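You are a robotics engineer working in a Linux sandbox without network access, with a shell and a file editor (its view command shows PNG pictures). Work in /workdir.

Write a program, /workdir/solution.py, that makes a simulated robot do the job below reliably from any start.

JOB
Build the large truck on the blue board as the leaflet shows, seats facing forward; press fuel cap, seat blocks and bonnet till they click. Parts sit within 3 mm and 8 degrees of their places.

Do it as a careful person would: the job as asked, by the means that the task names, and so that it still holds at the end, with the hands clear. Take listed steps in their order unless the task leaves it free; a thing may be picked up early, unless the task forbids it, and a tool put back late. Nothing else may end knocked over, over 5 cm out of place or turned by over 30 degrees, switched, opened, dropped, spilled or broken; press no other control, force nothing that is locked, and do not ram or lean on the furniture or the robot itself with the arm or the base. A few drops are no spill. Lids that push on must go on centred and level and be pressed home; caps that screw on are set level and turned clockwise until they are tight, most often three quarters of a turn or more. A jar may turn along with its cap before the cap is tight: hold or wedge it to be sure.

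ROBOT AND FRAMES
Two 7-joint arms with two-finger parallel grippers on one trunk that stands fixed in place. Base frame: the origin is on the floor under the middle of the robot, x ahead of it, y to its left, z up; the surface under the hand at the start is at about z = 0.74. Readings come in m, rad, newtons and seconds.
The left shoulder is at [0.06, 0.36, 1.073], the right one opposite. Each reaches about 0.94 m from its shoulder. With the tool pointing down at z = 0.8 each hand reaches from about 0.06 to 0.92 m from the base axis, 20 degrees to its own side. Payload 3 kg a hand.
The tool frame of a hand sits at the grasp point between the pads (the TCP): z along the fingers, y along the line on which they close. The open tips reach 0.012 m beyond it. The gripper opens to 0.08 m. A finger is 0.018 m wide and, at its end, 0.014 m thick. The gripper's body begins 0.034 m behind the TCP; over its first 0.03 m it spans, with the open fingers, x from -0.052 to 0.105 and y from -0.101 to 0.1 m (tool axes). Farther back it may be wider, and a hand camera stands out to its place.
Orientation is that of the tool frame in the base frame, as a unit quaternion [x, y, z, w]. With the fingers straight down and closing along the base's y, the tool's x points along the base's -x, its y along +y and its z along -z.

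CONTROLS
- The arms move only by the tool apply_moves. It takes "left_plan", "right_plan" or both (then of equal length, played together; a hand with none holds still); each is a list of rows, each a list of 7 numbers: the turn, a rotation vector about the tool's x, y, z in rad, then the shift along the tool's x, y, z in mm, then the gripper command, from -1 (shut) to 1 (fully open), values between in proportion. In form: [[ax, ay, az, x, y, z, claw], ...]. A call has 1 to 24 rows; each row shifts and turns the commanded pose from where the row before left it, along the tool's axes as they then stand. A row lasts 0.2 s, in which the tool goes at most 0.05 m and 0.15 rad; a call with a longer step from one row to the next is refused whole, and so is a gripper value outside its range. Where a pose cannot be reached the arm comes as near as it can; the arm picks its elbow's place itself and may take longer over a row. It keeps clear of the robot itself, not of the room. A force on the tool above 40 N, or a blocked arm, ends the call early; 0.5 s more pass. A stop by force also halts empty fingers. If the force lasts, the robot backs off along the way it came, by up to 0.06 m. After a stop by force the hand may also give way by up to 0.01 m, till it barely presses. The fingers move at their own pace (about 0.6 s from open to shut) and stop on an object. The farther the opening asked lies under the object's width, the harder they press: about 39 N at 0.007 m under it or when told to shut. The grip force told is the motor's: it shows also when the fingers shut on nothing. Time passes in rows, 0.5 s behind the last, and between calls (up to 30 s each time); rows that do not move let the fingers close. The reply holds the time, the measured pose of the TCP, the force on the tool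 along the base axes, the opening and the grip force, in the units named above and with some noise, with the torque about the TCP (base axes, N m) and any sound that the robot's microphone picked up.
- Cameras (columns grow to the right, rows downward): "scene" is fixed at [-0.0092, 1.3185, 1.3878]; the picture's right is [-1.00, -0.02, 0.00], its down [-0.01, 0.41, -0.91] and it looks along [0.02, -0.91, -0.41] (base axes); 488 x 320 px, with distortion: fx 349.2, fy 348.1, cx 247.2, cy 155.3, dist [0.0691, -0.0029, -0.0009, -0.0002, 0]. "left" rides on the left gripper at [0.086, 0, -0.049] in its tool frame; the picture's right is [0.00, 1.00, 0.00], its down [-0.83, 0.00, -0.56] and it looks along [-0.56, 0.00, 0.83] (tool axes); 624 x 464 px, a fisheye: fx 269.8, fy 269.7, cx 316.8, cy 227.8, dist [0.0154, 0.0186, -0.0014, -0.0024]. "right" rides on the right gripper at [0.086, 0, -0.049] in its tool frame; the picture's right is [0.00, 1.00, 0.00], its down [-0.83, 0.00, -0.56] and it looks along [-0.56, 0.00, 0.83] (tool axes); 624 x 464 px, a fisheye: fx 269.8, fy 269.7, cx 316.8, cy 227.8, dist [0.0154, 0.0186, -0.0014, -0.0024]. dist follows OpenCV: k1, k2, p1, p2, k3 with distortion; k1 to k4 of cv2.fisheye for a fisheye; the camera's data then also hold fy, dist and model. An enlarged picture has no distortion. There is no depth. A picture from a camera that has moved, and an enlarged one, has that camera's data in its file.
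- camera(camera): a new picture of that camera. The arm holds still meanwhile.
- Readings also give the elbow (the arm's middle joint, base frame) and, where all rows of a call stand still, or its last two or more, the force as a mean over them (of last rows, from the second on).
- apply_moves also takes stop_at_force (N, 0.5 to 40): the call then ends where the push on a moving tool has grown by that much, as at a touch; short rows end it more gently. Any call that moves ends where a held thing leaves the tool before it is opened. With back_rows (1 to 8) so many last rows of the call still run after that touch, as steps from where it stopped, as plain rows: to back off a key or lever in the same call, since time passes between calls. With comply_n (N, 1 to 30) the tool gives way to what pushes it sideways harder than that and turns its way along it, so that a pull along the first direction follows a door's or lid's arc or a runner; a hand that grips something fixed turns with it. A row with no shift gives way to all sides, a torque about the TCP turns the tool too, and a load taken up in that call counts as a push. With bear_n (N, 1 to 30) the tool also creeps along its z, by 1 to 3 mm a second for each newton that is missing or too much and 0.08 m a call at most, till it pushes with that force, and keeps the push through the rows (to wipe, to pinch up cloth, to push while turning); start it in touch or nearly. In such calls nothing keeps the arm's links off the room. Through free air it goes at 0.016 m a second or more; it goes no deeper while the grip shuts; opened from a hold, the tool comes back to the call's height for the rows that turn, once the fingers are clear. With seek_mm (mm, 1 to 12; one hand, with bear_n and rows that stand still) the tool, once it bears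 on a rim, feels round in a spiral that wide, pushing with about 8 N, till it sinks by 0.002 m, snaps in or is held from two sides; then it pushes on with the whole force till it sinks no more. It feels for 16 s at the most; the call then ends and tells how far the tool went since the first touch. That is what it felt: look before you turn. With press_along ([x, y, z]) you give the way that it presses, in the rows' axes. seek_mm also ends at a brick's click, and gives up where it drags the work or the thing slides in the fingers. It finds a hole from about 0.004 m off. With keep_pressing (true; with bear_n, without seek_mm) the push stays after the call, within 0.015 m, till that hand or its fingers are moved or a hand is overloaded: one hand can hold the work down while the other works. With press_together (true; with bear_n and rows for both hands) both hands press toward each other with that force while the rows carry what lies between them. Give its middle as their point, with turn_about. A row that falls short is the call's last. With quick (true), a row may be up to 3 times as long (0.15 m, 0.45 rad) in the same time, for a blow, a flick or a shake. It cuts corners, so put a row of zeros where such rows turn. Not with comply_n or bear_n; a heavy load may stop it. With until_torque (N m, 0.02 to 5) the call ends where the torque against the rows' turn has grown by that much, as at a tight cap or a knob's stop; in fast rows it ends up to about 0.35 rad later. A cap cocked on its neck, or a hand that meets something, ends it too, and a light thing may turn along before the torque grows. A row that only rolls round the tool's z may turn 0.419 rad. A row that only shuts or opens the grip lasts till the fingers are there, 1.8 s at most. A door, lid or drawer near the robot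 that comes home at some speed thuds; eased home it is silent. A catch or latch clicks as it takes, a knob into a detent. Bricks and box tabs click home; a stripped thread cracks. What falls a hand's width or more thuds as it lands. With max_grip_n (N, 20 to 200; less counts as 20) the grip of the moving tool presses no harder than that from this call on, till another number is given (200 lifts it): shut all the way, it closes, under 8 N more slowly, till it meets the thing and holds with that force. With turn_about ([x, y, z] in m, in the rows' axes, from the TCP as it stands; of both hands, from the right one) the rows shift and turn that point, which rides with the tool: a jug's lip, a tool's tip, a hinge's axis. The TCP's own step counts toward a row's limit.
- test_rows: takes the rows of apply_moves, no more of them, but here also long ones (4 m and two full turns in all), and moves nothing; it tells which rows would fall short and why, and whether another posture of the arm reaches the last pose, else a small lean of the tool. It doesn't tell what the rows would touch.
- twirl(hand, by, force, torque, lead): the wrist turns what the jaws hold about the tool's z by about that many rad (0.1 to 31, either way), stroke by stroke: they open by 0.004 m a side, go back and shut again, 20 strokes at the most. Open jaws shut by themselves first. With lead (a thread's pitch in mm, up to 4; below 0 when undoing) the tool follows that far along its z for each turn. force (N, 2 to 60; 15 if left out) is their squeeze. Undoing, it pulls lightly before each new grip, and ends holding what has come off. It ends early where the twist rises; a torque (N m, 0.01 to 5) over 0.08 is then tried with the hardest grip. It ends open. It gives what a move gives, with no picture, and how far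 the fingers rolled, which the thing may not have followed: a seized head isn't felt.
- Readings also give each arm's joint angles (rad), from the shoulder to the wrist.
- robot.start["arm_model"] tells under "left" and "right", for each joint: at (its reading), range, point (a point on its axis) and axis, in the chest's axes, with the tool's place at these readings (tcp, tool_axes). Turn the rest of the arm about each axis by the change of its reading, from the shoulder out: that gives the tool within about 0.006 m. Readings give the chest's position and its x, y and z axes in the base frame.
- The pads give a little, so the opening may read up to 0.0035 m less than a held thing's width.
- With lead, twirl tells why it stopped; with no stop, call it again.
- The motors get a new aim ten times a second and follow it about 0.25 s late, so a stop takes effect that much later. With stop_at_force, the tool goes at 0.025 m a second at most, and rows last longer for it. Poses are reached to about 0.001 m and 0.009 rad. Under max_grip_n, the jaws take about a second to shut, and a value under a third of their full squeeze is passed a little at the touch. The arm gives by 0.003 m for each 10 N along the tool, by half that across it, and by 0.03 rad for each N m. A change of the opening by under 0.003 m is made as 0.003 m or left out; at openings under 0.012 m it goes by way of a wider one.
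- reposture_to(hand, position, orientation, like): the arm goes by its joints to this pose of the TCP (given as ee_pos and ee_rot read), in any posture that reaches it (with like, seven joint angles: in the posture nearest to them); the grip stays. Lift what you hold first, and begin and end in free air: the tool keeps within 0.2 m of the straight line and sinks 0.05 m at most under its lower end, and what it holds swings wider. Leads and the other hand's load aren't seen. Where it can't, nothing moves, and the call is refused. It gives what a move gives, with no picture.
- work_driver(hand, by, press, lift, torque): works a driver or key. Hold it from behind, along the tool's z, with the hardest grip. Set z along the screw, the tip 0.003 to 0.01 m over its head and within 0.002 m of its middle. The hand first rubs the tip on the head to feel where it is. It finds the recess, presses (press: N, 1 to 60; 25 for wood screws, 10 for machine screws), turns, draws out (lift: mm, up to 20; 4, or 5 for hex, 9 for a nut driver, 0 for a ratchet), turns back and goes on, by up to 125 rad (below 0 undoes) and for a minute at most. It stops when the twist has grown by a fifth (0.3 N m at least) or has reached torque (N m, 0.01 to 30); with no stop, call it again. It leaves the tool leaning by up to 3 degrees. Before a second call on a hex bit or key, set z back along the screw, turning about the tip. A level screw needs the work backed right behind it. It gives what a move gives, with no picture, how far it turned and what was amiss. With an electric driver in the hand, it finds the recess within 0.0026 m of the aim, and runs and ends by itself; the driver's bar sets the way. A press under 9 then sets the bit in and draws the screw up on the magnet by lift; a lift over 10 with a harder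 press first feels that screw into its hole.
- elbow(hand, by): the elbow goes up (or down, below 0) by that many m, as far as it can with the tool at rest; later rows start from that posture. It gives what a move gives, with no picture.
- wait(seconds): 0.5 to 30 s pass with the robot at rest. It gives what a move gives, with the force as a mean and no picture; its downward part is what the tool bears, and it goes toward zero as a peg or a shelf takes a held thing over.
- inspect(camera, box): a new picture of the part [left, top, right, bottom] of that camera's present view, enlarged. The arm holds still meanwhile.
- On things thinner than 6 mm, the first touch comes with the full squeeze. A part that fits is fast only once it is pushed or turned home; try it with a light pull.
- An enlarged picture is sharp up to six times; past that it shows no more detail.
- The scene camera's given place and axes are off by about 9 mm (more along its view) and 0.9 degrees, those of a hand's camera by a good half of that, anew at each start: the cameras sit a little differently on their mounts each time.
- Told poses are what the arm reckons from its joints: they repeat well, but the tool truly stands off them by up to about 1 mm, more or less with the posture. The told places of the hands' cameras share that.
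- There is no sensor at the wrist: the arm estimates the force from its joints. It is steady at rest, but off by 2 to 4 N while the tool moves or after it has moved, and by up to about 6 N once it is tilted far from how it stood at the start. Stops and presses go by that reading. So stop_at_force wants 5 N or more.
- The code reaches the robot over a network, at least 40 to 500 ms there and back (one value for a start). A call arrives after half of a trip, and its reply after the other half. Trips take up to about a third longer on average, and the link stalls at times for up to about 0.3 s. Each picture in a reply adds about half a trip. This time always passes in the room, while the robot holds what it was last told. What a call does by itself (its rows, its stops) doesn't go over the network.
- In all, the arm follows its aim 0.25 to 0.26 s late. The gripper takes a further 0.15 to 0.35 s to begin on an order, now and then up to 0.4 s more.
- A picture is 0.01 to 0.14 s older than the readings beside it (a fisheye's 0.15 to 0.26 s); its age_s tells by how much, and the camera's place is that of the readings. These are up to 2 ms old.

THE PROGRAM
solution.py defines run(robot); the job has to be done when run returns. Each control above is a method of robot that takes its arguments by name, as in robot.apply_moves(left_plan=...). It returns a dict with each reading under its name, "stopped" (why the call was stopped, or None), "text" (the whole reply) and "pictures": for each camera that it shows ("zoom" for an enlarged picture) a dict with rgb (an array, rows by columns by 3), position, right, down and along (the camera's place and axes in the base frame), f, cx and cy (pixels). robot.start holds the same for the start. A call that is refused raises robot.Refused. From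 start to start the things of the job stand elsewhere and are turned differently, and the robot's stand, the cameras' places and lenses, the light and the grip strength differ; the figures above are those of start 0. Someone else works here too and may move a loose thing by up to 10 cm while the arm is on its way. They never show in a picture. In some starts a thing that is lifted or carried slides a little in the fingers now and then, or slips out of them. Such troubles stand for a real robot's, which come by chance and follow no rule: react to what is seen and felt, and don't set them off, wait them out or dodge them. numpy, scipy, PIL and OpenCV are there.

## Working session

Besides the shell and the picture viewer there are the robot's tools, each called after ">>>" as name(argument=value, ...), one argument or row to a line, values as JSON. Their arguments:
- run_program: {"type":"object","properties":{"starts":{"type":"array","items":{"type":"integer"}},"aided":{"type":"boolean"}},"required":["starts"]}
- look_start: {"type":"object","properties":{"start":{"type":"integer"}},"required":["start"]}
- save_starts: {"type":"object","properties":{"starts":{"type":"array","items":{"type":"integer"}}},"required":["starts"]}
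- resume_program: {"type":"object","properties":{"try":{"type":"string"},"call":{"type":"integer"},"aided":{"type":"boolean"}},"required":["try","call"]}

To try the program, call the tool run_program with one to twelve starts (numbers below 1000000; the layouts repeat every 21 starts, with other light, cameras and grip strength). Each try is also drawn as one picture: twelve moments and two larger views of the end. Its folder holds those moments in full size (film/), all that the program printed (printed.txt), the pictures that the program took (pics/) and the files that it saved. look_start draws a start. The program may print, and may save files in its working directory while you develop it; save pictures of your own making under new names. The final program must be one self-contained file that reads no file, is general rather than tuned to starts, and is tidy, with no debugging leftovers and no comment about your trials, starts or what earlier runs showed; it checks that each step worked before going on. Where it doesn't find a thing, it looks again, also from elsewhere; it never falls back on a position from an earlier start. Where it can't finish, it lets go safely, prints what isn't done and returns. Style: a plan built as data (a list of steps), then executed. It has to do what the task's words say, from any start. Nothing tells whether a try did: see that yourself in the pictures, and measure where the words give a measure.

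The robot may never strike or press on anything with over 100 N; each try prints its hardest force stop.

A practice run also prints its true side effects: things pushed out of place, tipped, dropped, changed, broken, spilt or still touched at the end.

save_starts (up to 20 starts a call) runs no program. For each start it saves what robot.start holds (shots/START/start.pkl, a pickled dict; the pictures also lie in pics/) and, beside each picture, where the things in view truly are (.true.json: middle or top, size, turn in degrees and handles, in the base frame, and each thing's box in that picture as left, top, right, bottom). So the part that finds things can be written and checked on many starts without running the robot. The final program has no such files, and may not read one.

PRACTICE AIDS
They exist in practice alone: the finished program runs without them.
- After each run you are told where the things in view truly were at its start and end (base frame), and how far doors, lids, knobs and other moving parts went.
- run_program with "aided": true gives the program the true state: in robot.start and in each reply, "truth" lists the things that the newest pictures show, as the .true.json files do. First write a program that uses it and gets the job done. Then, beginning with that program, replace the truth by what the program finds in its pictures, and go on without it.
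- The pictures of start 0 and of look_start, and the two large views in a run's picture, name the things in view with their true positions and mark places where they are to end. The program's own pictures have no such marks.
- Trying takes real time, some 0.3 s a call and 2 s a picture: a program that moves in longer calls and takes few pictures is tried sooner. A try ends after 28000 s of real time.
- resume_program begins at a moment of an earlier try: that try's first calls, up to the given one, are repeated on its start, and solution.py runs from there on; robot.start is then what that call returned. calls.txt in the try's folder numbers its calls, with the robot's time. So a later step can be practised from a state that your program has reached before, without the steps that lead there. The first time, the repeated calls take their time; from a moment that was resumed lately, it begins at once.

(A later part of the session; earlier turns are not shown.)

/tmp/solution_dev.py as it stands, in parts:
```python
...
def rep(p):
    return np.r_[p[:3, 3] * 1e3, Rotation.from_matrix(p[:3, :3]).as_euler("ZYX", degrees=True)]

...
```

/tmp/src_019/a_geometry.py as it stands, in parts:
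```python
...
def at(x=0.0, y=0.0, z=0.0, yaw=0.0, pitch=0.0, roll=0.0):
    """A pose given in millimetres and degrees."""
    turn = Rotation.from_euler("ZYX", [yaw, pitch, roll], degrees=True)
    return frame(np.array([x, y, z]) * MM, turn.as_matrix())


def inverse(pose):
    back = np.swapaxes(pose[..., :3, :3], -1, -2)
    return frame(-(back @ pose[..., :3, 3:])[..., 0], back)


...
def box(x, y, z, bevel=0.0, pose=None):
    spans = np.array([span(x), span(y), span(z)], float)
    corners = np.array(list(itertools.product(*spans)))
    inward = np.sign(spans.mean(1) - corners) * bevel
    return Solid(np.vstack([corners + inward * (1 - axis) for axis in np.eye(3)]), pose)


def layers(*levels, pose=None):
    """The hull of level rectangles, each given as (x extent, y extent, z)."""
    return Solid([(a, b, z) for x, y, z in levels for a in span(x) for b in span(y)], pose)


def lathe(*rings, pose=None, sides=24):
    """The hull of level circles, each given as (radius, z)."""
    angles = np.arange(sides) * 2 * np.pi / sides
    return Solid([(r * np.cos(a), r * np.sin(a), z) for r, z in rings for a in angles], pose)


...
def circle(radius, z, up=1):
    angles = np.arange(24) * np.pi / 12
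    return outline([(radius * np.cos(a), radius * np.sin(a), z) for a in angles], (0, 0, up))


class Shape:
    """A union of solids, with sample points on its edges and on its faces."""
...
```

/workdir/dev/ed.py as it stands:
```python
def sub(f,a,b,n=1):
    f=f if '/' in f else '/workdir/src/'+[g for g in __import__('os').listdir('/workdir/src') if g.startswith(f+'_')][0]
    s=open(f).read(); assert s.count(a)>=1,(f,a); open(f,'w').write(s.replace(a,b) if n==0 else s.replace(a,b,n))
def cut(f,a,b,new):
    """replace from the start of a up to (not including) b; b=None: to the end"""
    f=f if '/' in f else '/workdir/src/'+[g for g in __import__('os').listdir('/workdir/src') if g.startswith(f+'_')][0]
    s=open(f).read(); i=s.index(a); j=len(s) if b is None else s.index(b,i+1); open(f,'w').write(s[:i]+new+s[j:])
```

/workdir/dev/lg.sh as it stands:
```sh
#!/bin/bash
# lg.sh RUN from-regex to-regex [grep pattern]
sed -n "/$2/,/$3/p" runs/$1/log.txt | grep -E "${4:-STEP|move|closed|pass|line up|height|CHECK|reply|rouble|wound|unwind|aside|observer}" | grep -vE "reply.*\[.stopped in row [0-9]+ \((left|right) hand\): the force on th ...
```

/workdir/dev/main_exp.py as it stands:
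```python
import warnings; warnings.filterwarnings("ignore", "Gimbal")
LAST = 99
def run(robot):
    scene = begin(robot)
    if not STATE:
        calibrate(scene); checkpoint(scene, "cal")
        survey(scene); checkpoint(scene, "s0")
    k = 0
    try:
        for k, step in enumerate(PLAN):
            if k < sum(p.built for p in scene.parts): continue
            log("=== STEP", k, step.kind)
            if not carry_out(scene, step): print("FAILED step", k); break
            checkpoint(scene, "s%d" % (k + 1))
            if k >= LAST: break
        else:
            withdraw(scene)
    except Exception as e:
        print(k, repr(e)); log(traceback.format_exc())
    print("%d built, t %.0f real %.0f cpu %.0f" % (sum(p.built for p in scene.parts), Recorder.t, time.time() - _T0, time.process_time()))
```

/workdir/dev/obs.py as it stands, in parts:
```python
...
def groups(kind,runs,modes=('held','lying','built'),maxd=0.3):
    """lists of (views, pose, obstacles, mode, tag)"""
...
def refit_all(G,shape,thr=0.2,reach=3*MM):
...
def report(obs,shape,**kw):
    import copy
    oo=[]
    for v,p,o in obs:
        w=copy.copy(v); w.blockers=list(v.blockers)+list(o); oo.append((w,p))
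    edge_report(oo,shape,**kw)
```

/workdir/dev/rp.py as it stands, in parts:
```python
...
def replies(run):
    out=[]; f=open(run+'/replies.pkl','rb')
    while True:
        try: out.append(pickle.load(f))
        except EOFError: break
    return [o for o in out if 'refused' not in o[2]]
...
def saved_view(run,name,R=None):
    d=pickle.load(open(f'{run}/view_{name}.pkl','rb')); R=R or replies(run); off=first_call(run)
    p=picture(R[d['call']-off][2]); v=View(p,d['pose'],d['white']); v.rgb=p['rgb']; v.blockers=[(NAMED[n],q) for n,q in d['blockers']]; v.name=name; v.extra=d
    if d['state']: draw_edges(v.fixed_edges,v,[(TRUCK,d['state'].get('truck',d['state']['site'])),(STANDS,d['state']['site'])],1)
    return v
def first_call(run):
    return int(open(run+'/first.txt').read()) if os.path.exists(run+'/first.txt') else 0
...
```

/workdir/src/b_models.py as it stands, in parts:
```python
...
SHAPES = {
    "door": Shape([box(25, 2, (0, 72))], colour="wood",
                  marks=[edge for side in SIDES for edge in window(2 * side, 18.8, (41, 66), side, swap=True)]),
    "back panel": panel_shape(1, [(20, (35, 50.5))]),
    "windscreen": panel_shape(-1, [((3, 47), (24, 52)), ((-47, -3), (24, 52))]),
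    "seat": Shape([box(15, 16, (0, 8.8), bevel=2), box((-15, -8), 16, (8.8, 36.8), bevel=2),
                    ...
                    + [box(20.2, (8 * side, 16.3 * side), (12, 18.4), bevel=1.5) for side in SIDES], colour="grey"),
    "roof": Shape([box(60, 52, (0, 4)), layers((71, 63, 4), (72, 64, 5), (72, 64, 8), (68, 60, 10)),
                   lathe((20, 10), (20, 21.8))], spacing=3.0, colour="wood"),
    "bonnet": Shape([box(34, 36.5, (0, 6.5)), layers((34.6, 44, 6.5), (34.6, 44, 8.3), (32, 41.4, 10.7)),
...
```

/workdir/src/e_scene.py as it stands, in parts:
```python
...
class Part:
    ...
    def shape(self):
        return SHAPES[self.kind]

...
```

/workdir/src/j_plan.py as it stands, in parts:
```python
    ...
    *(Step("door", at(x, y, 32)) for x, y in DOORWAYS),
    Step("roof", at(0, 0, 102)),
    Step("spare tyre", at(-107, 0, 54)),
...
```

```bash
cd /workdir; W=170 dev/lg.sh 022_start1 "STEP 19" "XXX" | head -40; grep -E "refit|joint|load " runs/022_start1/log.txt | cut -c1-150 | head -30; python3 dev/rv.py 022_start1 800 802 817 828 834 835
```

```text
[835] === STEP 19 spare tyre
[839] move 8.2 [('right', 53, ([-3., 3., 26., 135., 0., 180.]))]
[841] unwind right [0.9 0.3 -0.7 2.5 0.6 0.3 -3.52]
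[846] unwound right [-1.2 -0.1 0.4 2.2 0.0 1.0 -0.29]
[851] closed 50.7 53.2 [-0.0 0 -0.5 0 4.0 0 ] 18.6
[862] line up [1.5 1.1 30.9 -17.0 8.3 1.87]
[865] line up [-0.1 0.3 19.2 22.9 -2.5 -4.35]
[869] line up [0.3 0.2 19.4 8.3 -8.5 -2.74]
[870] height [1.3 1.2 0.6 4.0 1.4 8.51] [0.1 2.3 3.3]
[875] CHECK spare tyre 0.2 0.2 326 [0.0 -0.2 0.6 0.9 -2.9 3.08]
[800 1767s] refit roof 0.41 [ 0.12 -0.22 -0.01  4.67  6.99  1.36]
[802 1774s] refit roof 0.48 [-0.19  0.21 -0.17 -4.42 -3.89  0.42]
[802 1774s]   joint 0.43 [-0.13  0.13 -0.1  -0.32  0.52 -0.03] [ 362.96 -131.87    0.4  -111.91   -0.2     0.18]
[807 1788s] refit roof 0.43 [-0.17 -0.35 -0.33 -1.3   2.63 -1.89]
[807 1788s]   joint 0.41 [-0.04 -0.05 -0.04  0.48 -0.52 -0.28] [ 363.02 -131.91    0.37 -111.92   -0.18    0.14]
[818 1810s] load roof 0.29 699 [-0.41  0.36  1.11 13.23 -8.84 -6.41]
[821 1819s] load roof 0.32 700 [ 0.3   1.05  0.53 16.64 -8.59  0.84]
[825 1826s] load roof 0.3 704 [-0.12  0.16  0.04  0.54  0.04  4.34]
[829 1835s] load roof 0.39 695 [-0.2   0.14 -0.2   1.69  1.21 -0.97]
[837 1853s] refit spare tyre 0.42 [  0.71  -1.23   1.02 -10.09  -0.96   1.31]
[839 1858s] refit spare tyre 0.48 [-0.07  1.5   0.49 13.95 12.2   3.95]
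[839 1858s]   joint 0.4 [-0.51  0.91 -0.61  1.67 11.17  1.68] [397.21  20.51   0.33 -47.19  -0.77   0.24]
[849 1896s] refit spare tyre 0.43 [ 1.74  0.07  1.44 11.12 -9.33  3.68]
[849 1896s]   joint 0.37 [-0.01  0.09 -0.    3.15  1.98 -7.62] [397.12  20.5    0.32 -47.62  -0.74   0.03]
[862 1928s] load spare tyre 0.26 288 [ 0.17 -0.04 -0.43  6.38 -9.5   0.21]
[865 1935s] load spare tyre 0.26 293 [ 0.4   0.03  0.85 -2.   23.16 -0.27]
[869 1943s] load spare tyre 0.27 292 [ 0.38  0.12  0.11 -1.56 12.26 -0.26]
```

View /tmp/a.png

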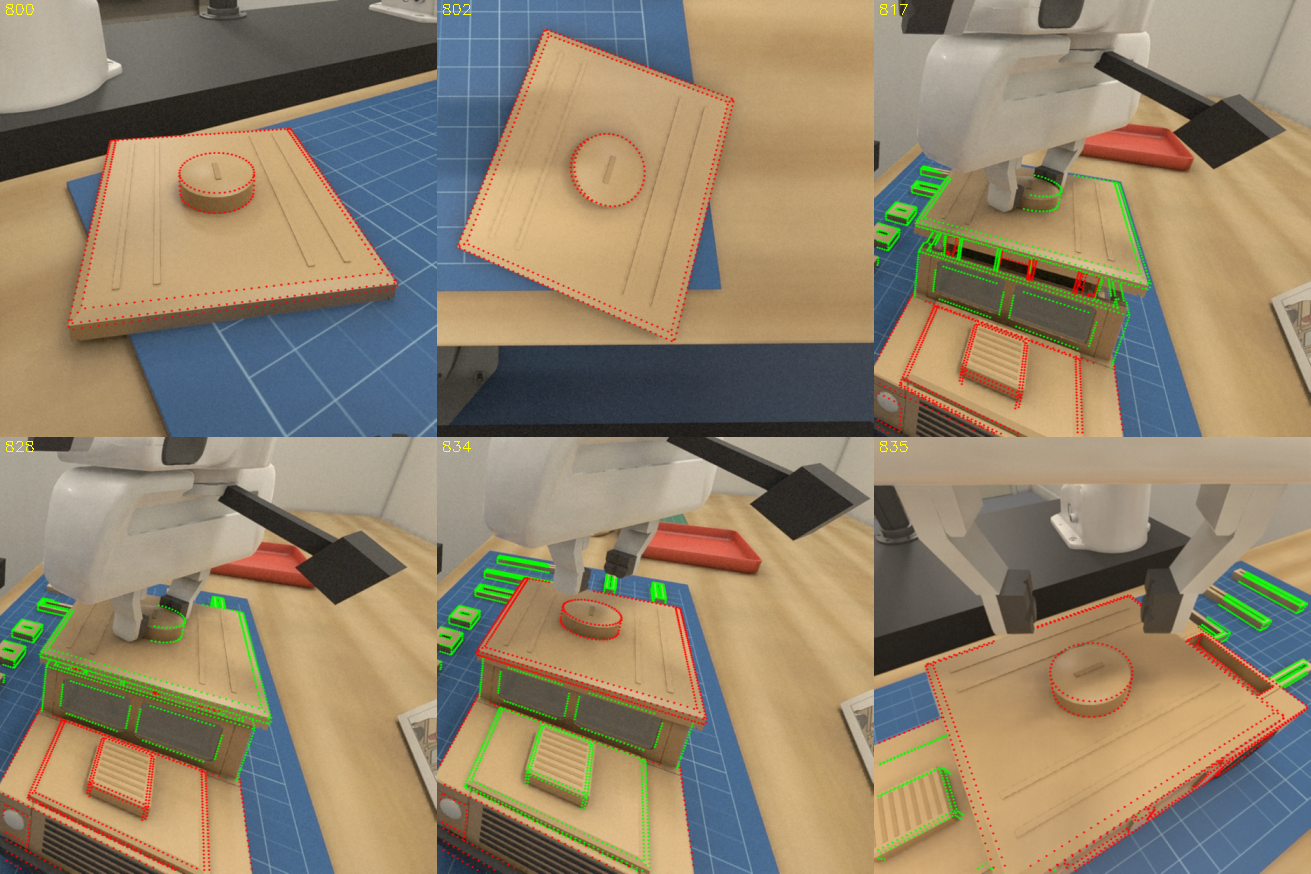

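```bash
cd /workdir; cat dev/rv.py | head -70; cat dev/obs.py
```

```text
from rp import *
def scene_at(run,v):
    s=int(run.rsplit('start',1)[1]); st=pickle.load(open(run+'/start_small.pkl','rb'))
    class Rb: start=dict(st,pictures={k:dict(p,rgb=np.zeros(p['rgb'],np.uint8)) for k,p in st['pictures'].items()})
    sc=Scene(Rb); d=v.extra['state']; sc.site,sc.leaflet=d['site'],d['leaflet']; sc.truck=d.get('truck',d['site']); sc.arms[0].readings.update(d['readings'])
    for p,q in zip(sc.parts,d['parts']): p.__dict__.update(q)
    for a,q in zip(sc.arms,d['arms']): a.__dict__.update(q); a.load=None if q['load'] is None else sc.parts[q['load']]
    return sc
def view_calls(run): return sorted(int(os.path.basename(f)[5:-4]) for f in glob.glob(run+'/view_[0-9]*.pkl'))
if __name__=='__main__':
    # rv.py RUN [-n] call... : overlays of what the program believed
    run='runs/'+sys.argv[1]; R=replies(run); C=view_calls(run); ims=[]; names=[]
    for c in [a for a in sys.argv[2:] if a[0]!='-']:
        c=min(C,key=lambda k:abs(k-int(c))); v=saved_view(run,c,R); sc=scene_at(run,v)
        ims.append(overlay(v,[] if '-n' in sys.argv else sc.obstacles())); names.append(str(c))
    sheet('/tmp/a.png',ims,names=names,sc=1 if len(ims)<3 else 0.7 if len(ims)<7 else 0.5)
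def scene_cp(run,name,call=None,R=None):
    class V: extra=dict(state=pickle.load(open(f'{run}/cp_{name}.pkl','rb')))
    sc=scene_at(run,V)
    if call: sc.arms[0].readings.update((R or replies(run))[call-first_call(run)][2])
    return sc
import sys; sys.path.insert(0,'/workdir/dev')
from rv import *
def groups(kind,runs,modes=('held','lying','built'),maxd=0.3):
    """lists of (views, pose, obstacles, mode, tag)"""
    out=[]; shape=SHAPES[kind]
    for run in runs:
        run='runs/'+run; R=replies(run); C=view_calls(run); G={}
        for c in C:
            d=pickle.load(open(f'{run}/view_{c}.pkl','rb')); st=d['state']
            if not st or not any(p['kind']==kind for p in st['parts']): continue
            class V: extra=d
            sc=scene_at(run,V)
            for i,p in enumerate(sc.parts):
                if p.kind!=kind: continue
                arm=[a for a in sc.arms if a.load is p]
                pose=arm[0].load_pose if arm else p.pose
                if pose is None: continue
                mode='held' if arm else 'built' if p.built else 'lying'
                if mode not in modes: continue
                cen=moved(pose,shape.centre); loc=moved(inverse(d['pose']),cen)
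                pic=R[c-first_call(run)][2]['pictures']['zoom']; uv=pic['f']*loc[:2]/loc[2]+[pic['cx'],pic['cy']]
                if norm(loc)>maxd or loc[2]<0 or norm(uv-312)>(200 if mode=='built' else 130): continue
                key=(i,mode,c-(c-1 in C)) if mode!='lying' or c-1 in C or c+1 in C else (i,mode,c//25)
                G.setdefault(key,[]).append((c,pose,sc.obstacles(p),sc.truck))
        for key,g in G.items():
            if len(g)<2 or apart(kind,g[0][1],g[-1][1])>8*MM: continue
            out.append(dict(run=run,R=R,calls=[x[0] for x in g][-3:],pose=g[-1][1],obst=g[-1][2],mode=key[1],truck=g[-1][3]))
    return out
def load(g):
    if 'views' not in g: g['views']=[saved_view(g['run'],c,g['R']) for c in g['calls']]
    return g['views']
def refit_all(G,shape,thr=0.2,reach=3*MM):
    obs=[]
    for g in G:
        f=fit(load(g),shape,g['pose'],g['obst'],reach,slack=(0.002,0.05)); g['fit']=f
        if f.score>thr:
            for v in g['views']:
                v.blockers=[b for b in v.blockers if not getattr(v,'added',False) or True]
                obs.append((v,f.pose,g['obst']))
    return obs
def report(obs,shape,**kw):
    import copy
    oo=[]
    for v,p,o in obs:
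        w=copy.copy(v); w.blockers=list(v.blockers)+list(o); oo.append((w,p))
    edge_report(oo,shape,**kw)
```

```bash
cd /workdir; export OMP_NUM_THREADS=1; cat > /tmp/z.py <<'E'
import sys; sys.path.insert(0,'/workdir/dev')
from rv import *
run='runs/022_start1'; R=replies(run); ims=[]
for c,box_ in ((800,(60,330,360,520)),(817,(30,270,420,480)),(820,(30,270,420,480)),(835,(330,250,624,520))):
    rgb=R[c-first_call(run)][2]['pictures']['zoom']['rgb'][::-1,::-1]
    im=rgb[box_[1]:box_[3],box_[0]:box_[2]]; im=cv2.resize(im,(700,int(700*im.shape[0]/im.shape[1])),interpolation=cv2.INTER_CUBIC)
    o=np.zeros((460,700,3),np.uint8); o[:min(460,len(im))]=im[:460]; ims.append(o)
cv2.imwrite('/tmp/a.png',np.vstack([np.hstack(ims[:2]),np.hstack(ims[2:])])[...,::-1])
E
python3 /tmp/z.py
```

```text
Traceback (most recent call last):
  File "/tmp/z.py", line 5, in <module>
    rgb=R[c-first_call(run)][2]['pictures']['zoom']['rgb'][::-1,::-1]
        ~~~~~~~~~~~~~~~~~~~~~~~~~~~~~~~~~~~~~~~~~~~~~~~~~~^^^^^^^^^^^
IndexError: too many indices for array: array is 1-dimensional, but 2 were indexed
```

View /tmp/a.png

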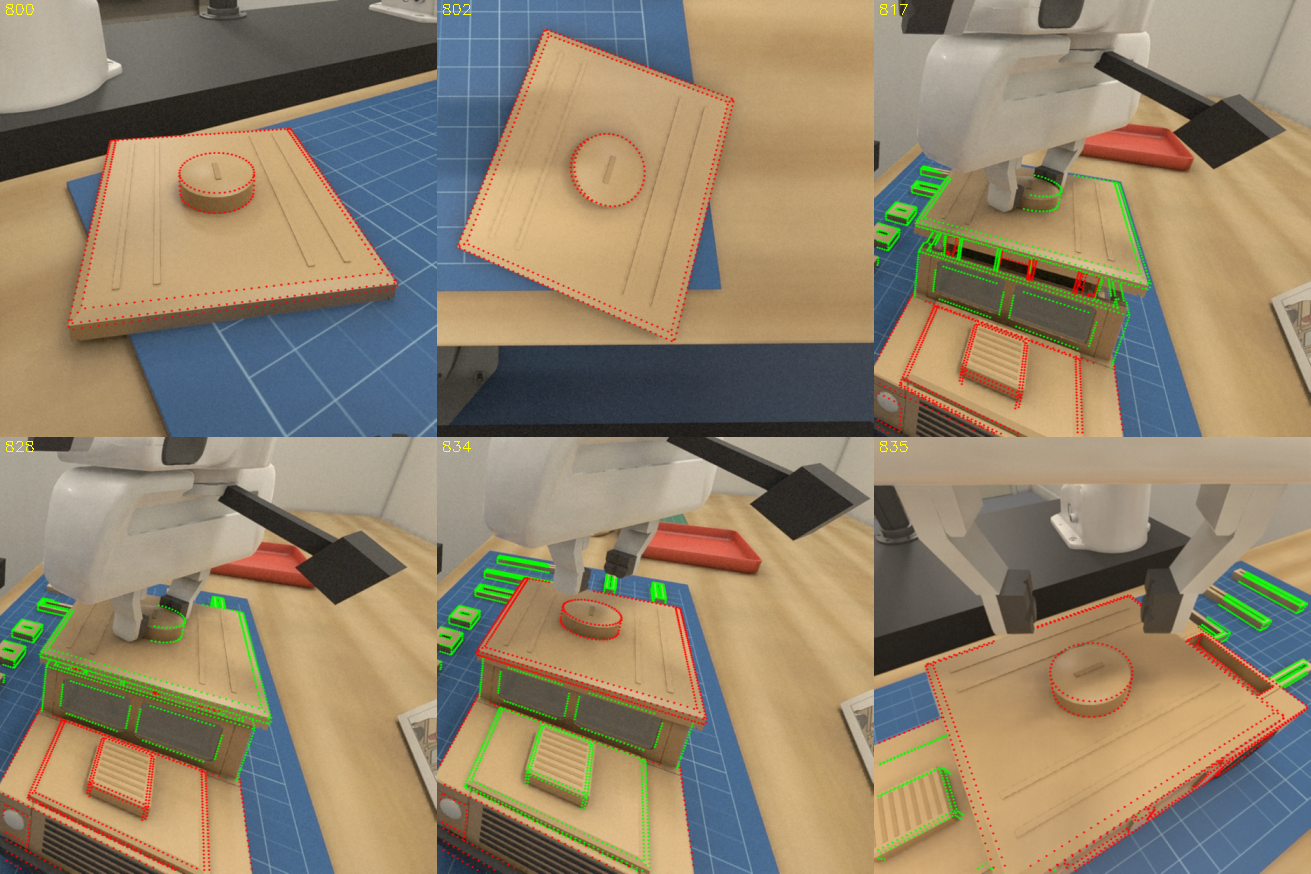

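```bash
cd /workdir; export OMP_NUM_THREADS=1; cat > dev/zz.py <<'E'
import sys; sys.path.insert(0,'/workdir/dev')
from rv import *
# zz.py RUN call:l,t,r,b ...  (coordinates in the 180-degree turned picture, 624 px)
run='runs/'+sys.argv[1]; R=replies(run); ims=[]
for a in sys.argv[2:]:
    c,b=a.split(':'); b=[int(x) for x in b.split(',')]
    v=saved_view(run,int(c),R); rgb=np.clip(np.exp(v.image)-10,0,255).astype(np.uint8)[::-1,::-1]
    im=rgb[b[1]:b[3],b[0]:b[2]]; im=cv2.resize(im,(600,int(600*im.shape[0]/im.shape[1])),interpolation=cv2.INTER_CUBIC)
    o=np.zeros((380,600,3),np.uint8); o[:min(380,len(im))]=im[:380]; ims.append(o)
if len(ims)%2: ims.append(0*ims[0])
cv2.imwrite('/tmp/a.png',np.vstack([np.hstack(ims[k:k+2]) for k in range(0,len(ims),2)])[...,::-1])
E
python3 dev/zz.py 022_start1 800:60,330,360,520 817:30,270,420,500 && echo ok
```

```text
ok
```

View /tmp/a.png

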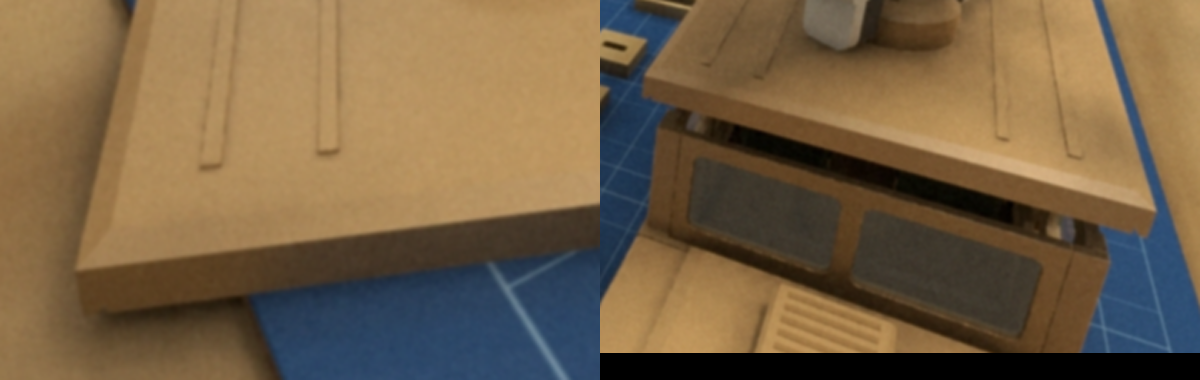

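```bash
cd /workdir; export OMP_NUM_THREADS=1; grep -n "def edge_report" -A32 dev/*.py | head -50; cat > /tmp/r.py <<'E'
import sys; sys.path.insert(0,'/workdir/dev')
from obs import *
G=groups('roof',['022_start1','019_start1'],maxd=0.4)
print([(g['calls'],g['mode']) for g in G])
for name,sh in dict(old=SHAPES['roof'],
  new=Shape([layers((72,64,0),(72,64,7.5),(68,60,10)),lathe((20,10),(20,22))],spacing=3.0,colour='wood')).items():
    obs=refit_all(G,sh); print(name,[round(g['fit'].score,2) for g in G]); 
    print([np.round(rep(inverse(g['truck'])@g['fit'].pose),1).tolist() for g in G if g['mode']!='x'][:8])
report(obs,sh)
E
python3 /tmp/r.py
```

```text
dev/lib.py:24:def edge_report(obs,shape,obst=(),width=0.5e-3,minn=6,thr=0.0):
dev/lib.py-25-    """obs: list of (view,pose). prints per straight edge the offset that the pictures show"""
dev/lib.py-26-    key=np.round(np.c_[shape.points-shape.tangents*(shape.points*shape.tangents).sum(1,keepdims=True),np.abs(shape.tangents)*1e-3]*1e3,1)+0.0
dev/lib.py-27-    keys,gid=np.unique(key,axis=0,return_inverse=True); gid=gid.ravel()
dev/lib.py-28-    off=np.zeros((len(keys),3))
dev/lib.py-29-    for w in (width,width/2,0.25e-3):
dev/lib.py-30-        A=np.zeros((len(keys),3,3)); b=np.zeros((len(keys),3)); n=np.zeros(len(keys)); m=np.zeros(len(keys))
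dev/lib.py-31-        for v,p in obs:
dev/lib.py-32-            idx=visible_edges(v,shape,p,obst)
dev/lib.py-33-            if not len(idx): continue
dev/lib.py-34-            P=moved(p,shape.points[idx]); M=Matches(v,P,shape.tangents[idx]@p[:3,:3].T,3*width)
dev/lib.py-35-            g,me,sl=M.choose(P+off[gid[idx]]@p[:3,:3].T,w); sl=sl@p[:3,:3]
dev/lib.py-36-            np.add.at(A,gid[idx],me[:,None,None]*sl[:,:,None]*sl[:,None]); np.add.at(b,gid[idx],(me*g)[:,None]*sl); np.add.at(n,gid[idx],1); np.add.at(m,gid[idx],me)
dev/lib.py-37-        off+=np.linalg.solve(A+np.eye(3)*(0.03*m+1e-3)[:,None,None],b[...,None])[...,0]
dev/lib.py-38-    out=[]
dev/lib.py-39-    for k in np.lexsort(keys.T):
dev/lib.py-40-        if n[k]<minn or keys[k,3:].max()<0.99 or abs(off[k]).max()*1e3<thr: continue
dev/lib.py-41-        ax=keys[k,3:].argmax(); o=[i for i in range(3) if i!=ax]
dev/lib.py-42-        out.append('%s(%.1f,%.1f)>(%.1f,%.1f)s%d'%('xyz'[ax],*keys[k,o],*(keys[k,o]+off[k,o]*1e3),10*m[k]/n[k]))
dev/lib.py-43-    print(' '.join(out))
dev/lib.py-44-SITE0=at(465,65,745,yaw=-90)
dev/lib.py-45-def rep(p): return np.r_[p[:3,3]*1e3,Rotation.from_matrix(p[:3,:3]).as_euler('ZYX',degrees=True)]
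dev/lib.py-46-def log(*a): print(*[np.round(x,2) if isinstance(x,(np.ndarray,float)) else x for x in a])
[([800, 802, 807], 'lying'), ([817, 818], 'held'), ([820, 821], 'held'), ([824, 825], 'held'), ([828, 829], 'held'), ([834, 835], 'lying')]
old [0.41, 0.36, 0.34, 0.3, 0.39, 0.3]
[[359.8, -134.4, 0.4, -112.0, -0.2, 0.1], [0.4, -0.5, 119.9, -179.6, -0.3, -0.2], [0.5, -1.1, 109.5, 179.8, -1.2, -0.2], [0.2, -0.3, 110.6, 179.8, 0.1, -0.2], [0.6, 0.4, 110.5, 179.9, 0.1, -0.2], [0.5, 0.3, 100.9, 179.9, 0.2, -0.3]]
new [0.4, 0.41, 0.43, 0.3, 0.44, 0.37]
[[359.8, -134.3, 0.8, -112.0, -0.2, 0.2], [0.5, -0.5, 120.1, -179.7, -0.2, -0.3], [-0.6, -0.7, 110.9, 179.8, 0.8, -0.2], [0.3, -0.1, 110.8, 179.7, 0.2, -0.2], [0.7, 0.4, 110.7, 179.9, 0.2, -0.2], [0.5, 0.4, 101.2, 179.9, 0.2, -0.3]]
x(-64.0,0.0)>(-64.0,-0.2)s4 x(-64.0,7.5)>(-64.0,7.7)s6 x(64.0,7.5)>(64.1,7.3)s5 x(-60.0,10.0)>(-60.0,9.6)s0 x(60.0,10.0)>(59.9,10.0)s4 x(-19.7,10.0)>(-19.4,9.3)s4 x(-19.7,10.0)>(-20.0,10.1)s6 x(-19.7,22.0)>(-20.1,22.7)s1 x(-19.7,22.0)>(-20.3,22.2)s1 x(19.7,22.0)>(19.5,21.0)s2 x(19.7,22.0)>(19.1,21.5)s2 y(-72.0,0.0)>(-72.3,0.1)s6 y(-72.0,7.5)>(-71.9,7.8)s6 y(72.0,7.5)>(72.0,7.5)s6 y(-68.0,10.0)>(-68.0,9.9)s2 y(68.0,10.0)>(68.6,9.7)s4 y(-19.7,10.0)>(-19.9,9.9)s4 y(-19.7,10.0)>(-19.8,9.7)s4 y(-19.7,22.0)>(-20.6,22.8)s1 y(19.7,22.0)>(20.0,22.3)s1 y(-19.7,22.0)>(-20.3,22.7)s1 y(19.7,22.0)>(19.9,20.9)s1 z(-72.0,-64.0)>(-72.0,-63.6)s5 z(0.0,-20.0)>(0.0,-19.6)s3 z(14.1,-14.1)>(14.0,-13.9)s6 z(-19.3,5.2)>(-19.1,5.2)s2 z(0.0,20.0)>(0.8,19.7)s3 z(-72.0,64.0)>(-72.1,63.8)s4
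```

```bash
cd /workdir; export OMP_NUM_THREADS=1; python3 dev/zz.py 022_start1 837:160,200,460,390 849:160,200,460,390 861:150,170,480,380 869:150,200,480,410 && echo ok
```

```text
ok
```

View /tmp/a.png

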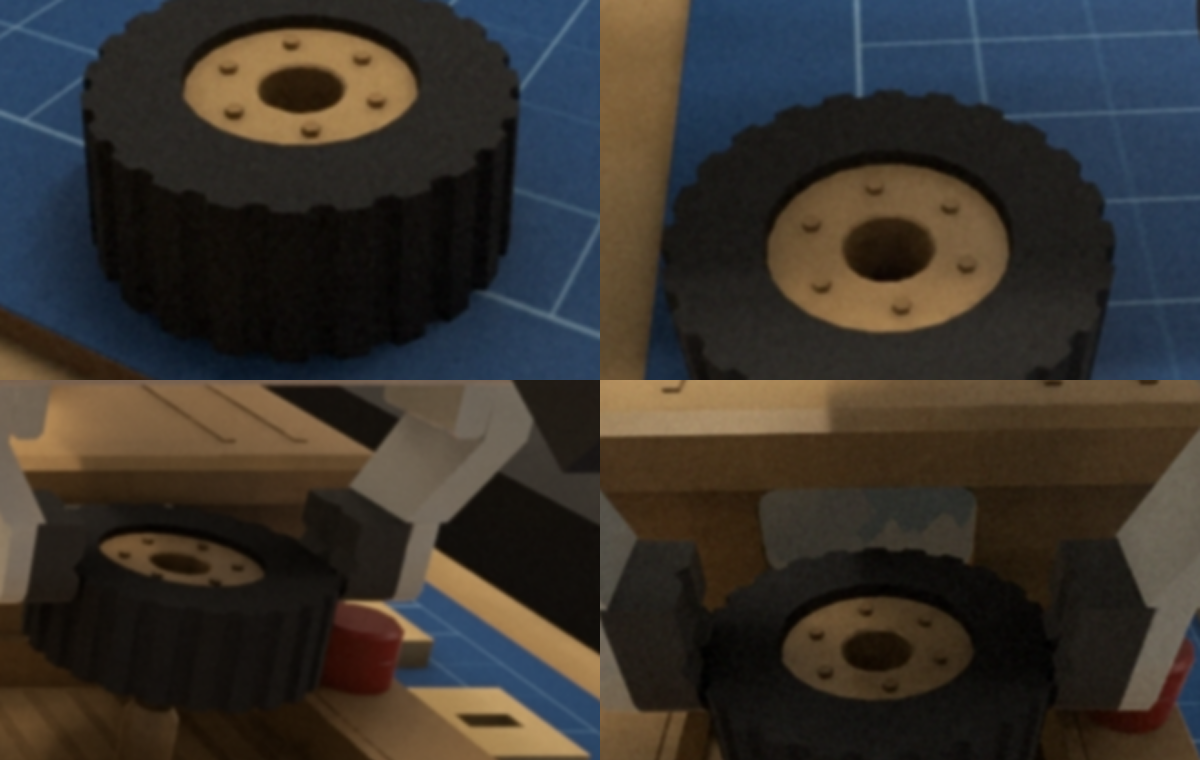

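```bash
cd /workdir; export OMP_NUM_THREADS=1; cat > /tmp/r.py <<'E'
import sys; sys.path.insert(0,'/workdir/dev')
from obs import *
G=groups('spare tyre',['022_start1'],maxd=0.4)
print([(g['calls'],g['mode']) for g in G])
def mk(R,rh,zh,r,z): return Shape([lathe((R,0),(R,20))],colour='grey',marks=circle(rh,zh)+circle(rh,20-zh,-1)+(circle(r,z)+circle(r,20-z,-1) if r else []))
for p in [(26.6,14.5,19,0,0),(26.6,14.5,19,5.6,18),(26.6,14.5,19,5.6,17),(26.6,14.5,19,5.3,18),(26.6,14.5,19,5.9,18),(26.6,15,19,5.6,18),(26.6,14,19,5.6,18),(26.2,14.5,19,5.6,18),(27,14.5,19,5.6,18),(26.6,14.5,18.5,5.6,18),(26.6,14.5,19.5,5.6,18.5)]:
    sh=mk(*p); obs=refit_all(G,sh); print(p,[round(g['fit'].score,2) for g in G],np.round(rep(inverse(G[0]['truck'])@G[0]['fit'].pose),1)[[0,1,2,4,5]],np.round(rep(inverse(G[-1]['truck'])@G[-1]['fit'].pose),1)[[0,1,2,4,5]]); 
E
python3 /tmp/r.py
```

```text
[([837, 839, 849], 'lying'), ([861, 862], 'held'), ([864, 865], 'held'), ([868, 869], 'held'), ([874, 875], 'lying')]
(26.6, 14.5, 19, 0, 0) [0.37, 0.27, 0.28, 0.27, 0.25] [395.1  16.1   0.3  -0.7   0.1] [-106.7   -0.    54.7   -0.2   -0.1]
(26.6, 14.5, 19, 5.6, 18) [0.34, 0.23, 0.27, 0.26, 0.23] [395.1  16.1   0.3  -0.8   0.1] [-106.7    0.    54.7   -0.2    0. ]
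(26.6, 14.5, 19, 5.6, 17) [0.34, 0.25, 0.26, 0.26, 0.24] [395.1  16.1   0.4  -0.7   0.2] [-106.7   -0.    54.7   -0.2   -0.1]
(26.6, 14.5, 19, 5.3, 18) [0.34, 0.23, 0.27, 0.26, 0.23] [395.1  16.    0.3  -0.8   0.1] [-106.7    0.    54.7   -0.2    0.1]
(26.6, 14.5, 19, 5.9, 18) [0.33, 0.23, 0.27, 0.25, 0.23] [395.1  16.1   0.3  -0.7   0.1] [-106.7    0.    54.7   -0.2   -0. ]
(26.6, 15, 19, 5.6, 18) [0.35, 0.26, 0.26, 0.25, 0.27] [395.1  16.1   0.8  -0.1   0.4] [-106.6   -0.1   54.9    0.3    0.4]
(26.6, 14, 19, 5.6, 18) [0.32, 0.27, 0.31, 0.29, 0.24] [395.2  16.    0.2  -1.2  -0.3] [-106.9    0.1   54.5   -0.5    0.1]
(26.2, 14.5, 19, 5.6, 18) [0.29, 0.23, 0.24, 0.25, 0.22] [395.4  16.5   0.9  -0.7   0.1] [-106.5    0.1   54.9   -0.7   -0.5]
(27, 14.5, 19, 5.6, 18) [0.35, 0.23, 0.28, 0.27, 0.24] [395.1  16.1   0.1  -0.3   0.6] [-106.7   -0.2   54.4    0.2    0.4]
(26.6, 14.5, 18.5, 5.6, 18) [0.34, 0.27, 0.28, 0.26, 0.23] [395.2  16.1   0.3  -0.5   0.3] [-106.8    0.1   54.7    0.1    1. ]
(26.6, 14.5, 19.5, 5.6, 18.5) [0.34, 0.27, 0.29, 0.28, 0.26] [395.1  16.    0.3  -1.   -0.5] [-106.8   -0.1   54.7   -0.4   -0.6]
```

```bash
cd /workdir; export OMP_NUM_THREADS=1; cat > /tmp/e.py <<'E'
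import sys; sys.path.insert(0,'/workdir/dev')
from ed import *
sub('b','''    "roof": Shape([box(60, 52, (0, 4)), layers((71, 63, 4), (72, 64, 5), (72, 64, 8), (68, 60, 10)),
                   lathe((20, 10), (20, 21.8))], spacing=3.0, colour="wood"),''','''    "roof": Shape([layers((72, 64, 0), (72, 64, 7.8), (68, 60, 10.2)), lathe((20, 10.2), (20, 22.2))],
                  spacing=3.0, colour="wood"),''')
sub('j','at(0, 0, 102)','at(0, 0, 100.6)')
E
python3 /tmp/e.py; python3 dev/build.py dev/main_exp.py
```

```text
2333 lines
```

>>> run_program(
  starts=[0,2,3,4],
)

```text
start 0: the program ran to its end; ended at 1534 s after 732 calls; force stops 0; side effects: none; picture: runs/023_start0/film.png
truly, at the start (base frame, m): black dashboard middle [0.261, 0.241, 0.772], turned 14.0 degrees; green truck seat middle [0.38, 0.478, 0.76], turned 30.0 degrees; green truck seat middle [0.348, 0.263, 0.766], turned -98.0 degrees; green truck seat middle [0.273, -0.137, 0.766], turned -77.0 degrees; green truck seat middle [0.573, 0.12, 0.76], turned 94.0 degrees; grey engine block middle [0.571, -0.311, 0.754], turned 76.0 degrees; truck windscreen middle [0.355, 0.446, 0.774], turned -90.0 degrees; cab back panel middle [0.355, 0.359, 0.774], turned -90.0 degrees; cab door panel middle [0.55, 0.42, 0.781], turned -90.0 degrees; cab door panel middle [0.55, 0.31, 0.781], turned -90.0 degrees; cab door panel middle [0.485, 0.42, 0.781], turned -90.0 degrees; cab door panel middle [0.485, 0.31, 0.781], turned -90.0 degrees; cab roof middle [0.323, -0.284, 0.756], turned -78.0 degrees; large spare tyre middle [0.547, -0.196, 0.755], turned -86.0 degrees; red fuel cap middle [0.27, 0.101, 0.752], turned 36.0 degrees; slotted seat block middle [0.483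, -0.302, 0.754], turned -72.0 degrees
truly, at the end (base frame, m): black dashboard middle [0.465, 0.021, 0.804], turned -90.0 degrees; green truck seat middle [0.493, 0.055, 0.813], turned -90.0 degrees; green truck seat middle [0.437, 0.102, 0.813], turned -89.0 degrees; green truck seat middle [0.492, 0.103, 0.813], turned -90.0 degrees; green truck seat middle [0.437, 0.055, 0.813], turned -90.0 degrees; grey engine block middle [0.466, -0.041, 0.8], turned 91.0 degrees; truck windscreen middle [0.465, 0.004, 0.822], turned -90.0 degrees; cab back panel middle [0.465, 0.126, 0.822], turned -90.0 degrees; cab door panel middle [0.522, 0.037, 0.813], turned -90.0 degrees; cab door panel middle [0.408, 0.037, 0.813], turned -90.0 degrees; cab door panel middle [0.407, 0.092, 0.813], turned 91.0 degrees; cab door panel middle [0.522, 0.093, 0.813], turned -89.0 degrees; cab roof middle [0.465, 0.065, 0.856], turned -90.0 degrees; large spare tyre middle [0.464, 0.171, 0.809], turned -64.0 degrees; red fuel cap middle [0.413, 0.152, 0.818], turned -108.0 degrees; slotted seat block middle [0.437, 0.103, 0.786], turned -90.0 degrees
seat block: the seat block was not where it had been
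20 built, t 1534 real 1729 cpu 305

start 2: the program ran to its end; ended at 1661 s after 782 calls; force stops 0; side effects: none; picture: runs/023_start2/film.png
truly, at the start (base frame, m): black dashboard middle [0.305, 0.347, 0.772], turned -90.0 degrees; green truck seat middle [0.24, 0.24, 0.766], turned 177.0 degrees; green truck seat middle [0.232, -0.096, 0.76], turned 177.0 degrees; green truck seat middle [0.191, -0.029, 0.755], turned -132.0 degrees; grey engine block middle [0.483, -0.3, 0.754], turned -134.0 degrees; truck windscreen middle [0.305, 0.496, 0.774], turned -90.0 degrees; cab back panel middle [0.305, 0.409, 0.774], turned -90.0 degrees; cab door panel middle [0.5, 0.47, 0.781], turned -90.0 degrees; cab door panel middle [0.5, 0.36, 0.781], turned -90.0 degrees; cab door panel middle [0.435, 0.47, 0.781], turned -90.0 degrees; cab door panel middle [0.435, 0.36, 0.781], turned -90.0 degrees; cab roof middle [0.296, -0.263, 0.756], turned 91.0 degrees; large spare tyre middle [0.413, -0.252, 0.755], turned -178.0 degrees; red fuel cap middle [0.513, 0.128, 0.752], turned 26.0 degrees; slotted seat block middle [0.509, -0.045, 0.754], turned -19.0 degrees; slotted seat block middle [0.384, -0.09, 0.754], turned -130.0 degrees
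truly, at the end (base frame, m): black dashboard middle [0.415, 0.071, 0.804], turned -90.0 degrees; green truck seat middle [0.387, 0.105, 0.813], turned -90.0 degrees; green truck seat middle [0.443, 0.152, 0.813], turned -90.0 degrees; green truck seat middle [0.387, 0.153, 0.813], turned -90.0 degrees; green truck seat middle [0.443, 0.104, 0.813], turned -90.0 degrees; grey engine block middle [0.415, 0.009, 0.8], turned -90.0 degrees; truck windscreen middle [0.415, 0.054, 0.822], turned -90.0 degrees; cab back panel middle [0.415, 0.176, 0.822], turned -90.0 degrees; cab door panel middle [0.473, 0.086, 0.813], turned -90.0 degrees; cab door panel middle [0.357, 0.143, 0.813], turned 90.0 degrees; cab door panel middle [0.473, 0.143, 0.813], turned 90.0 degrees; cab door panel middle [0.358, 0.087, 0.813], turned -90.0 degrees; cab roof middle [0.415, 0.114, 0.856], turned 90.0 degrees; large spare tyre middle [0.415, 0.221, 0.809], turned -169.0 degrees; red fuel cap middle [0.364, 0.203, 0.818], turned 3.0 degrees; slotted seat block middle [0.443, 0.153, 0.786], turned -90.0 degrees
seat: the right hand has no clear way
seat: the right hand has no clear way
seat: the seat was not where it had been
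20 built, t 1661 real 1912 cpu 315

start 3: the program ran to its end; ended at 893 s after 419 calls; force stops 0; side effects: lorry seat is still touched; picture: runs/023_start3/film.png
truly, at the start (base frame, m): black dashboard middle [0.433, 0.506, 0.77], turned -136.0 degrees; green truck seat middle [0.346, 0.246, 0.768], turned 105.0 degrees; green truck seat middle [0.51, 0.247, 0.76], turned 13.0 degrees; green truck seat middle [0.522, 0.174, 0.76], turned 105.0 degrees; green truck seat middle [0.268, 0.048, 0.773], turned -143.0 degrees; grey engine block middle [0.426, -0.184, 0.754], turned 11.0 degrees; truck windscreen middle [0.305, 0.446, 0.774], turned -90.0 degrees; cab back panel middle [0.305, 0.359, 0.774], turned -90.0 degrees; cab door panel middle [0.5, 0.42, 0.781], turned -90.0 degrees; cab door panel middle [0.5, 0.31, 0.781], turned -90.0 degrees; cab door panel middle [0.435, 0.42, 0.781], turned -90.0 degrees; cab door panel middle [0.435, 0.31, 0.781], turned -90.0 degrees; cab roof middle [0.302, -0.273, 0.756], turned -90.0 degrees; large spare tyre middle [0.432, -0.368, 0.755], turned -2.0 degrees; red fuel cap middle [0.231, 0.161, 0.752], turned 79.0 degrees; slotted seat block middle [0.449, -0.288, 0.754], turned 162.0 degrees
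truly, at the end (base frame, m): black dashboard middle [0.408, 0.019, 0.804], turned -91.0 degrees; green truck seat middle [0.381, 0.102, 0.813], turned -91.0 degrees; green truck seat middle [0.51, 0.247, 0.76], turned 169.0 degrees; green truck seat middle [0.521, 0.175, 0.805], turned -63.0 degrees; green truck seat middle [0.437, 0.101, 0.813], turned -91.0 degrees; grey engine block middle [0.426, -0.184, 0.754], turned 11.0 degrees; truck windscreen middle [0.305, 0.447, 0.774], turned -90.0 degrees; cab back panel middle [0.305, 0.359, 0.774], turned -90.0 degrees; cab door panel middle [0.5, 0.42, 0.781], turned -90.0 degrees; cab door panel middle [0.5, 0.31, 0.781], turned -90.0 degrees; cab door panel middle [0.435, 0.42, 0.781], turned -90.0 degrees; cab door panel middle [0.435, 0.31, 0.781], turned -90.0 degrees; cab roof middle [0.302, -0.273, 0.756], turned -90.0 degrees; large spare tyre middle [0.432, -0.368, 0.755], turned -2.0 degrees; red fuel cap middle [0.359, 0.152, 0.818], turned 171.0 degrees; slotted seat block middle [0.38, 0.054, 0.786], turned 89.0 degrees
dashboard: the dashboard sits badly
seat: the right hand cannot get out of the way
seat: the right hand cannot get out of the way
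seat: the right hand cannot get out of the way
seat: the right hand cannot get out of the way
seat: the right hand cannot get out of the way
seat: the right hand cannot get out of the way
seat: the right hand cannot get out of the way
seat: the right hand cannot get out of the way
seat: the right hand cannot get out of the way
seat: the right hand cannot get out of the way
FAILED step 8
8 built, t 893 real 1053 cpu 218

start 4: the program ran to its end; ended at 1343 s after 519 calls; force stops 0; side effects: none; picture: runs/023_start4/film.png
truly, at the start (base frame, m): black dashboard middle [0.566, 0.184, 0.772], turned 168.0 degrees; green truck seat middle [0.263, 0.285, 0.76], turned -165.0 degrees; green truck seat middle [0.437, 0.288, 0.76], turned -68.0 degrees; green truck seat middle [0.61, 0.041, 0.758], turned 0.0 degrees; green truck seat middle [0.263, 0.017, 0.76], turned -174.0 degrees; grey engine block middle [0.587, -0.263, 0.754], turned -127.0 degrees; truck windscreen middle [0.355, 0.446, 0.774], turned -90.0 degrees; cab back panel middle [0.355, 0.359, 0.774], turned -90.0 degrees; cab door panel middle [0.55, 0.42, 0.781], turned -90.0 degrees; cab door panel middle [0.55, 0.31, 0.781], turned -90.0 degrees; cab door panel middle [0.485, 0.42, 0.781], turned -90.0 degrees; cab door panel middle [0.485, 0.31, 0.781], turned -90.0 degrees; cab roof middle [0.349, -0.301, 0.756], turned 71.0 degrees; large spare tyre middle [0.488, -0.197, 0.755], turned -8.0 degrees; red fuel cap middle [0.274, -0.068, 0.752], turned 151.0 degrees; slotted seat block middle [0.358, -0.051, 0.754], turned -39.0 degrees
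truly, at the end (base frame, m): black dashboard middle [0.463, 0.021, 0.804], turned -89.0 degrees; green truck seat middle [0.491, 0.103, 0.813], turned -90.0 degrees; green truck seat middle [0.437, 0.288, 0.76], turned -68.0 degrees; green truck seat middle [0.491, 0.055, 0.813], turned -89.0 degrees; green truck seat middle [0.435, 0.102, 0.813], turned -89.0 degrees; grey engine block middle [0.587, -0.263, 0.754], turned -127.0 degrees; truck windscreen middle [0.355, 0.446, 0.774], turned -90.0 degrees; cab back panel middle [0.355, 0.359, 0.774], turned -90.0 degrees; cab door panel middle [0.55, 0.42, 0.781], turned -90.0 degrees; cab door panel middle [0.55, 0.31, 0.781], turned -90.0 degrees; cab door panel middle [0.485, 0.42, 0.781], turned -90.0 degrees; cab door panel middle [0.485, 0.31, 0.781], turned -90.0 degrees; cab roof middle [0.349, -0.301, 0.756], turned 71.0 degrees; large spare tyre middle [0.488, -0.197, 0.755], turned -8.0 degrees; red fuel cap middle [0.411, 0.152, 0.818], turned -179.0 degrees; slotted seat block middle [0.435, 0.054, 0.786], turned 91.0 degrees
seat: the left hand did not get hold of the seat
seat: the left hand did not get hold of the seat
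seat: the left hand did not get hold of the seat
seat: the left hand did not get hold of the seat
seat: the left hand did not get hold of the seat
seat: the left hand did not get hold of the seat
seat: the left hand did not get hold of the seat
seat: the left hand did not get hold of the seat
seat: the left hand did not get hold of the seat
seat: the left hand did not get hold of the seat
FAILED step 9
9 built, t 1342 real 1343 cpu 260
```

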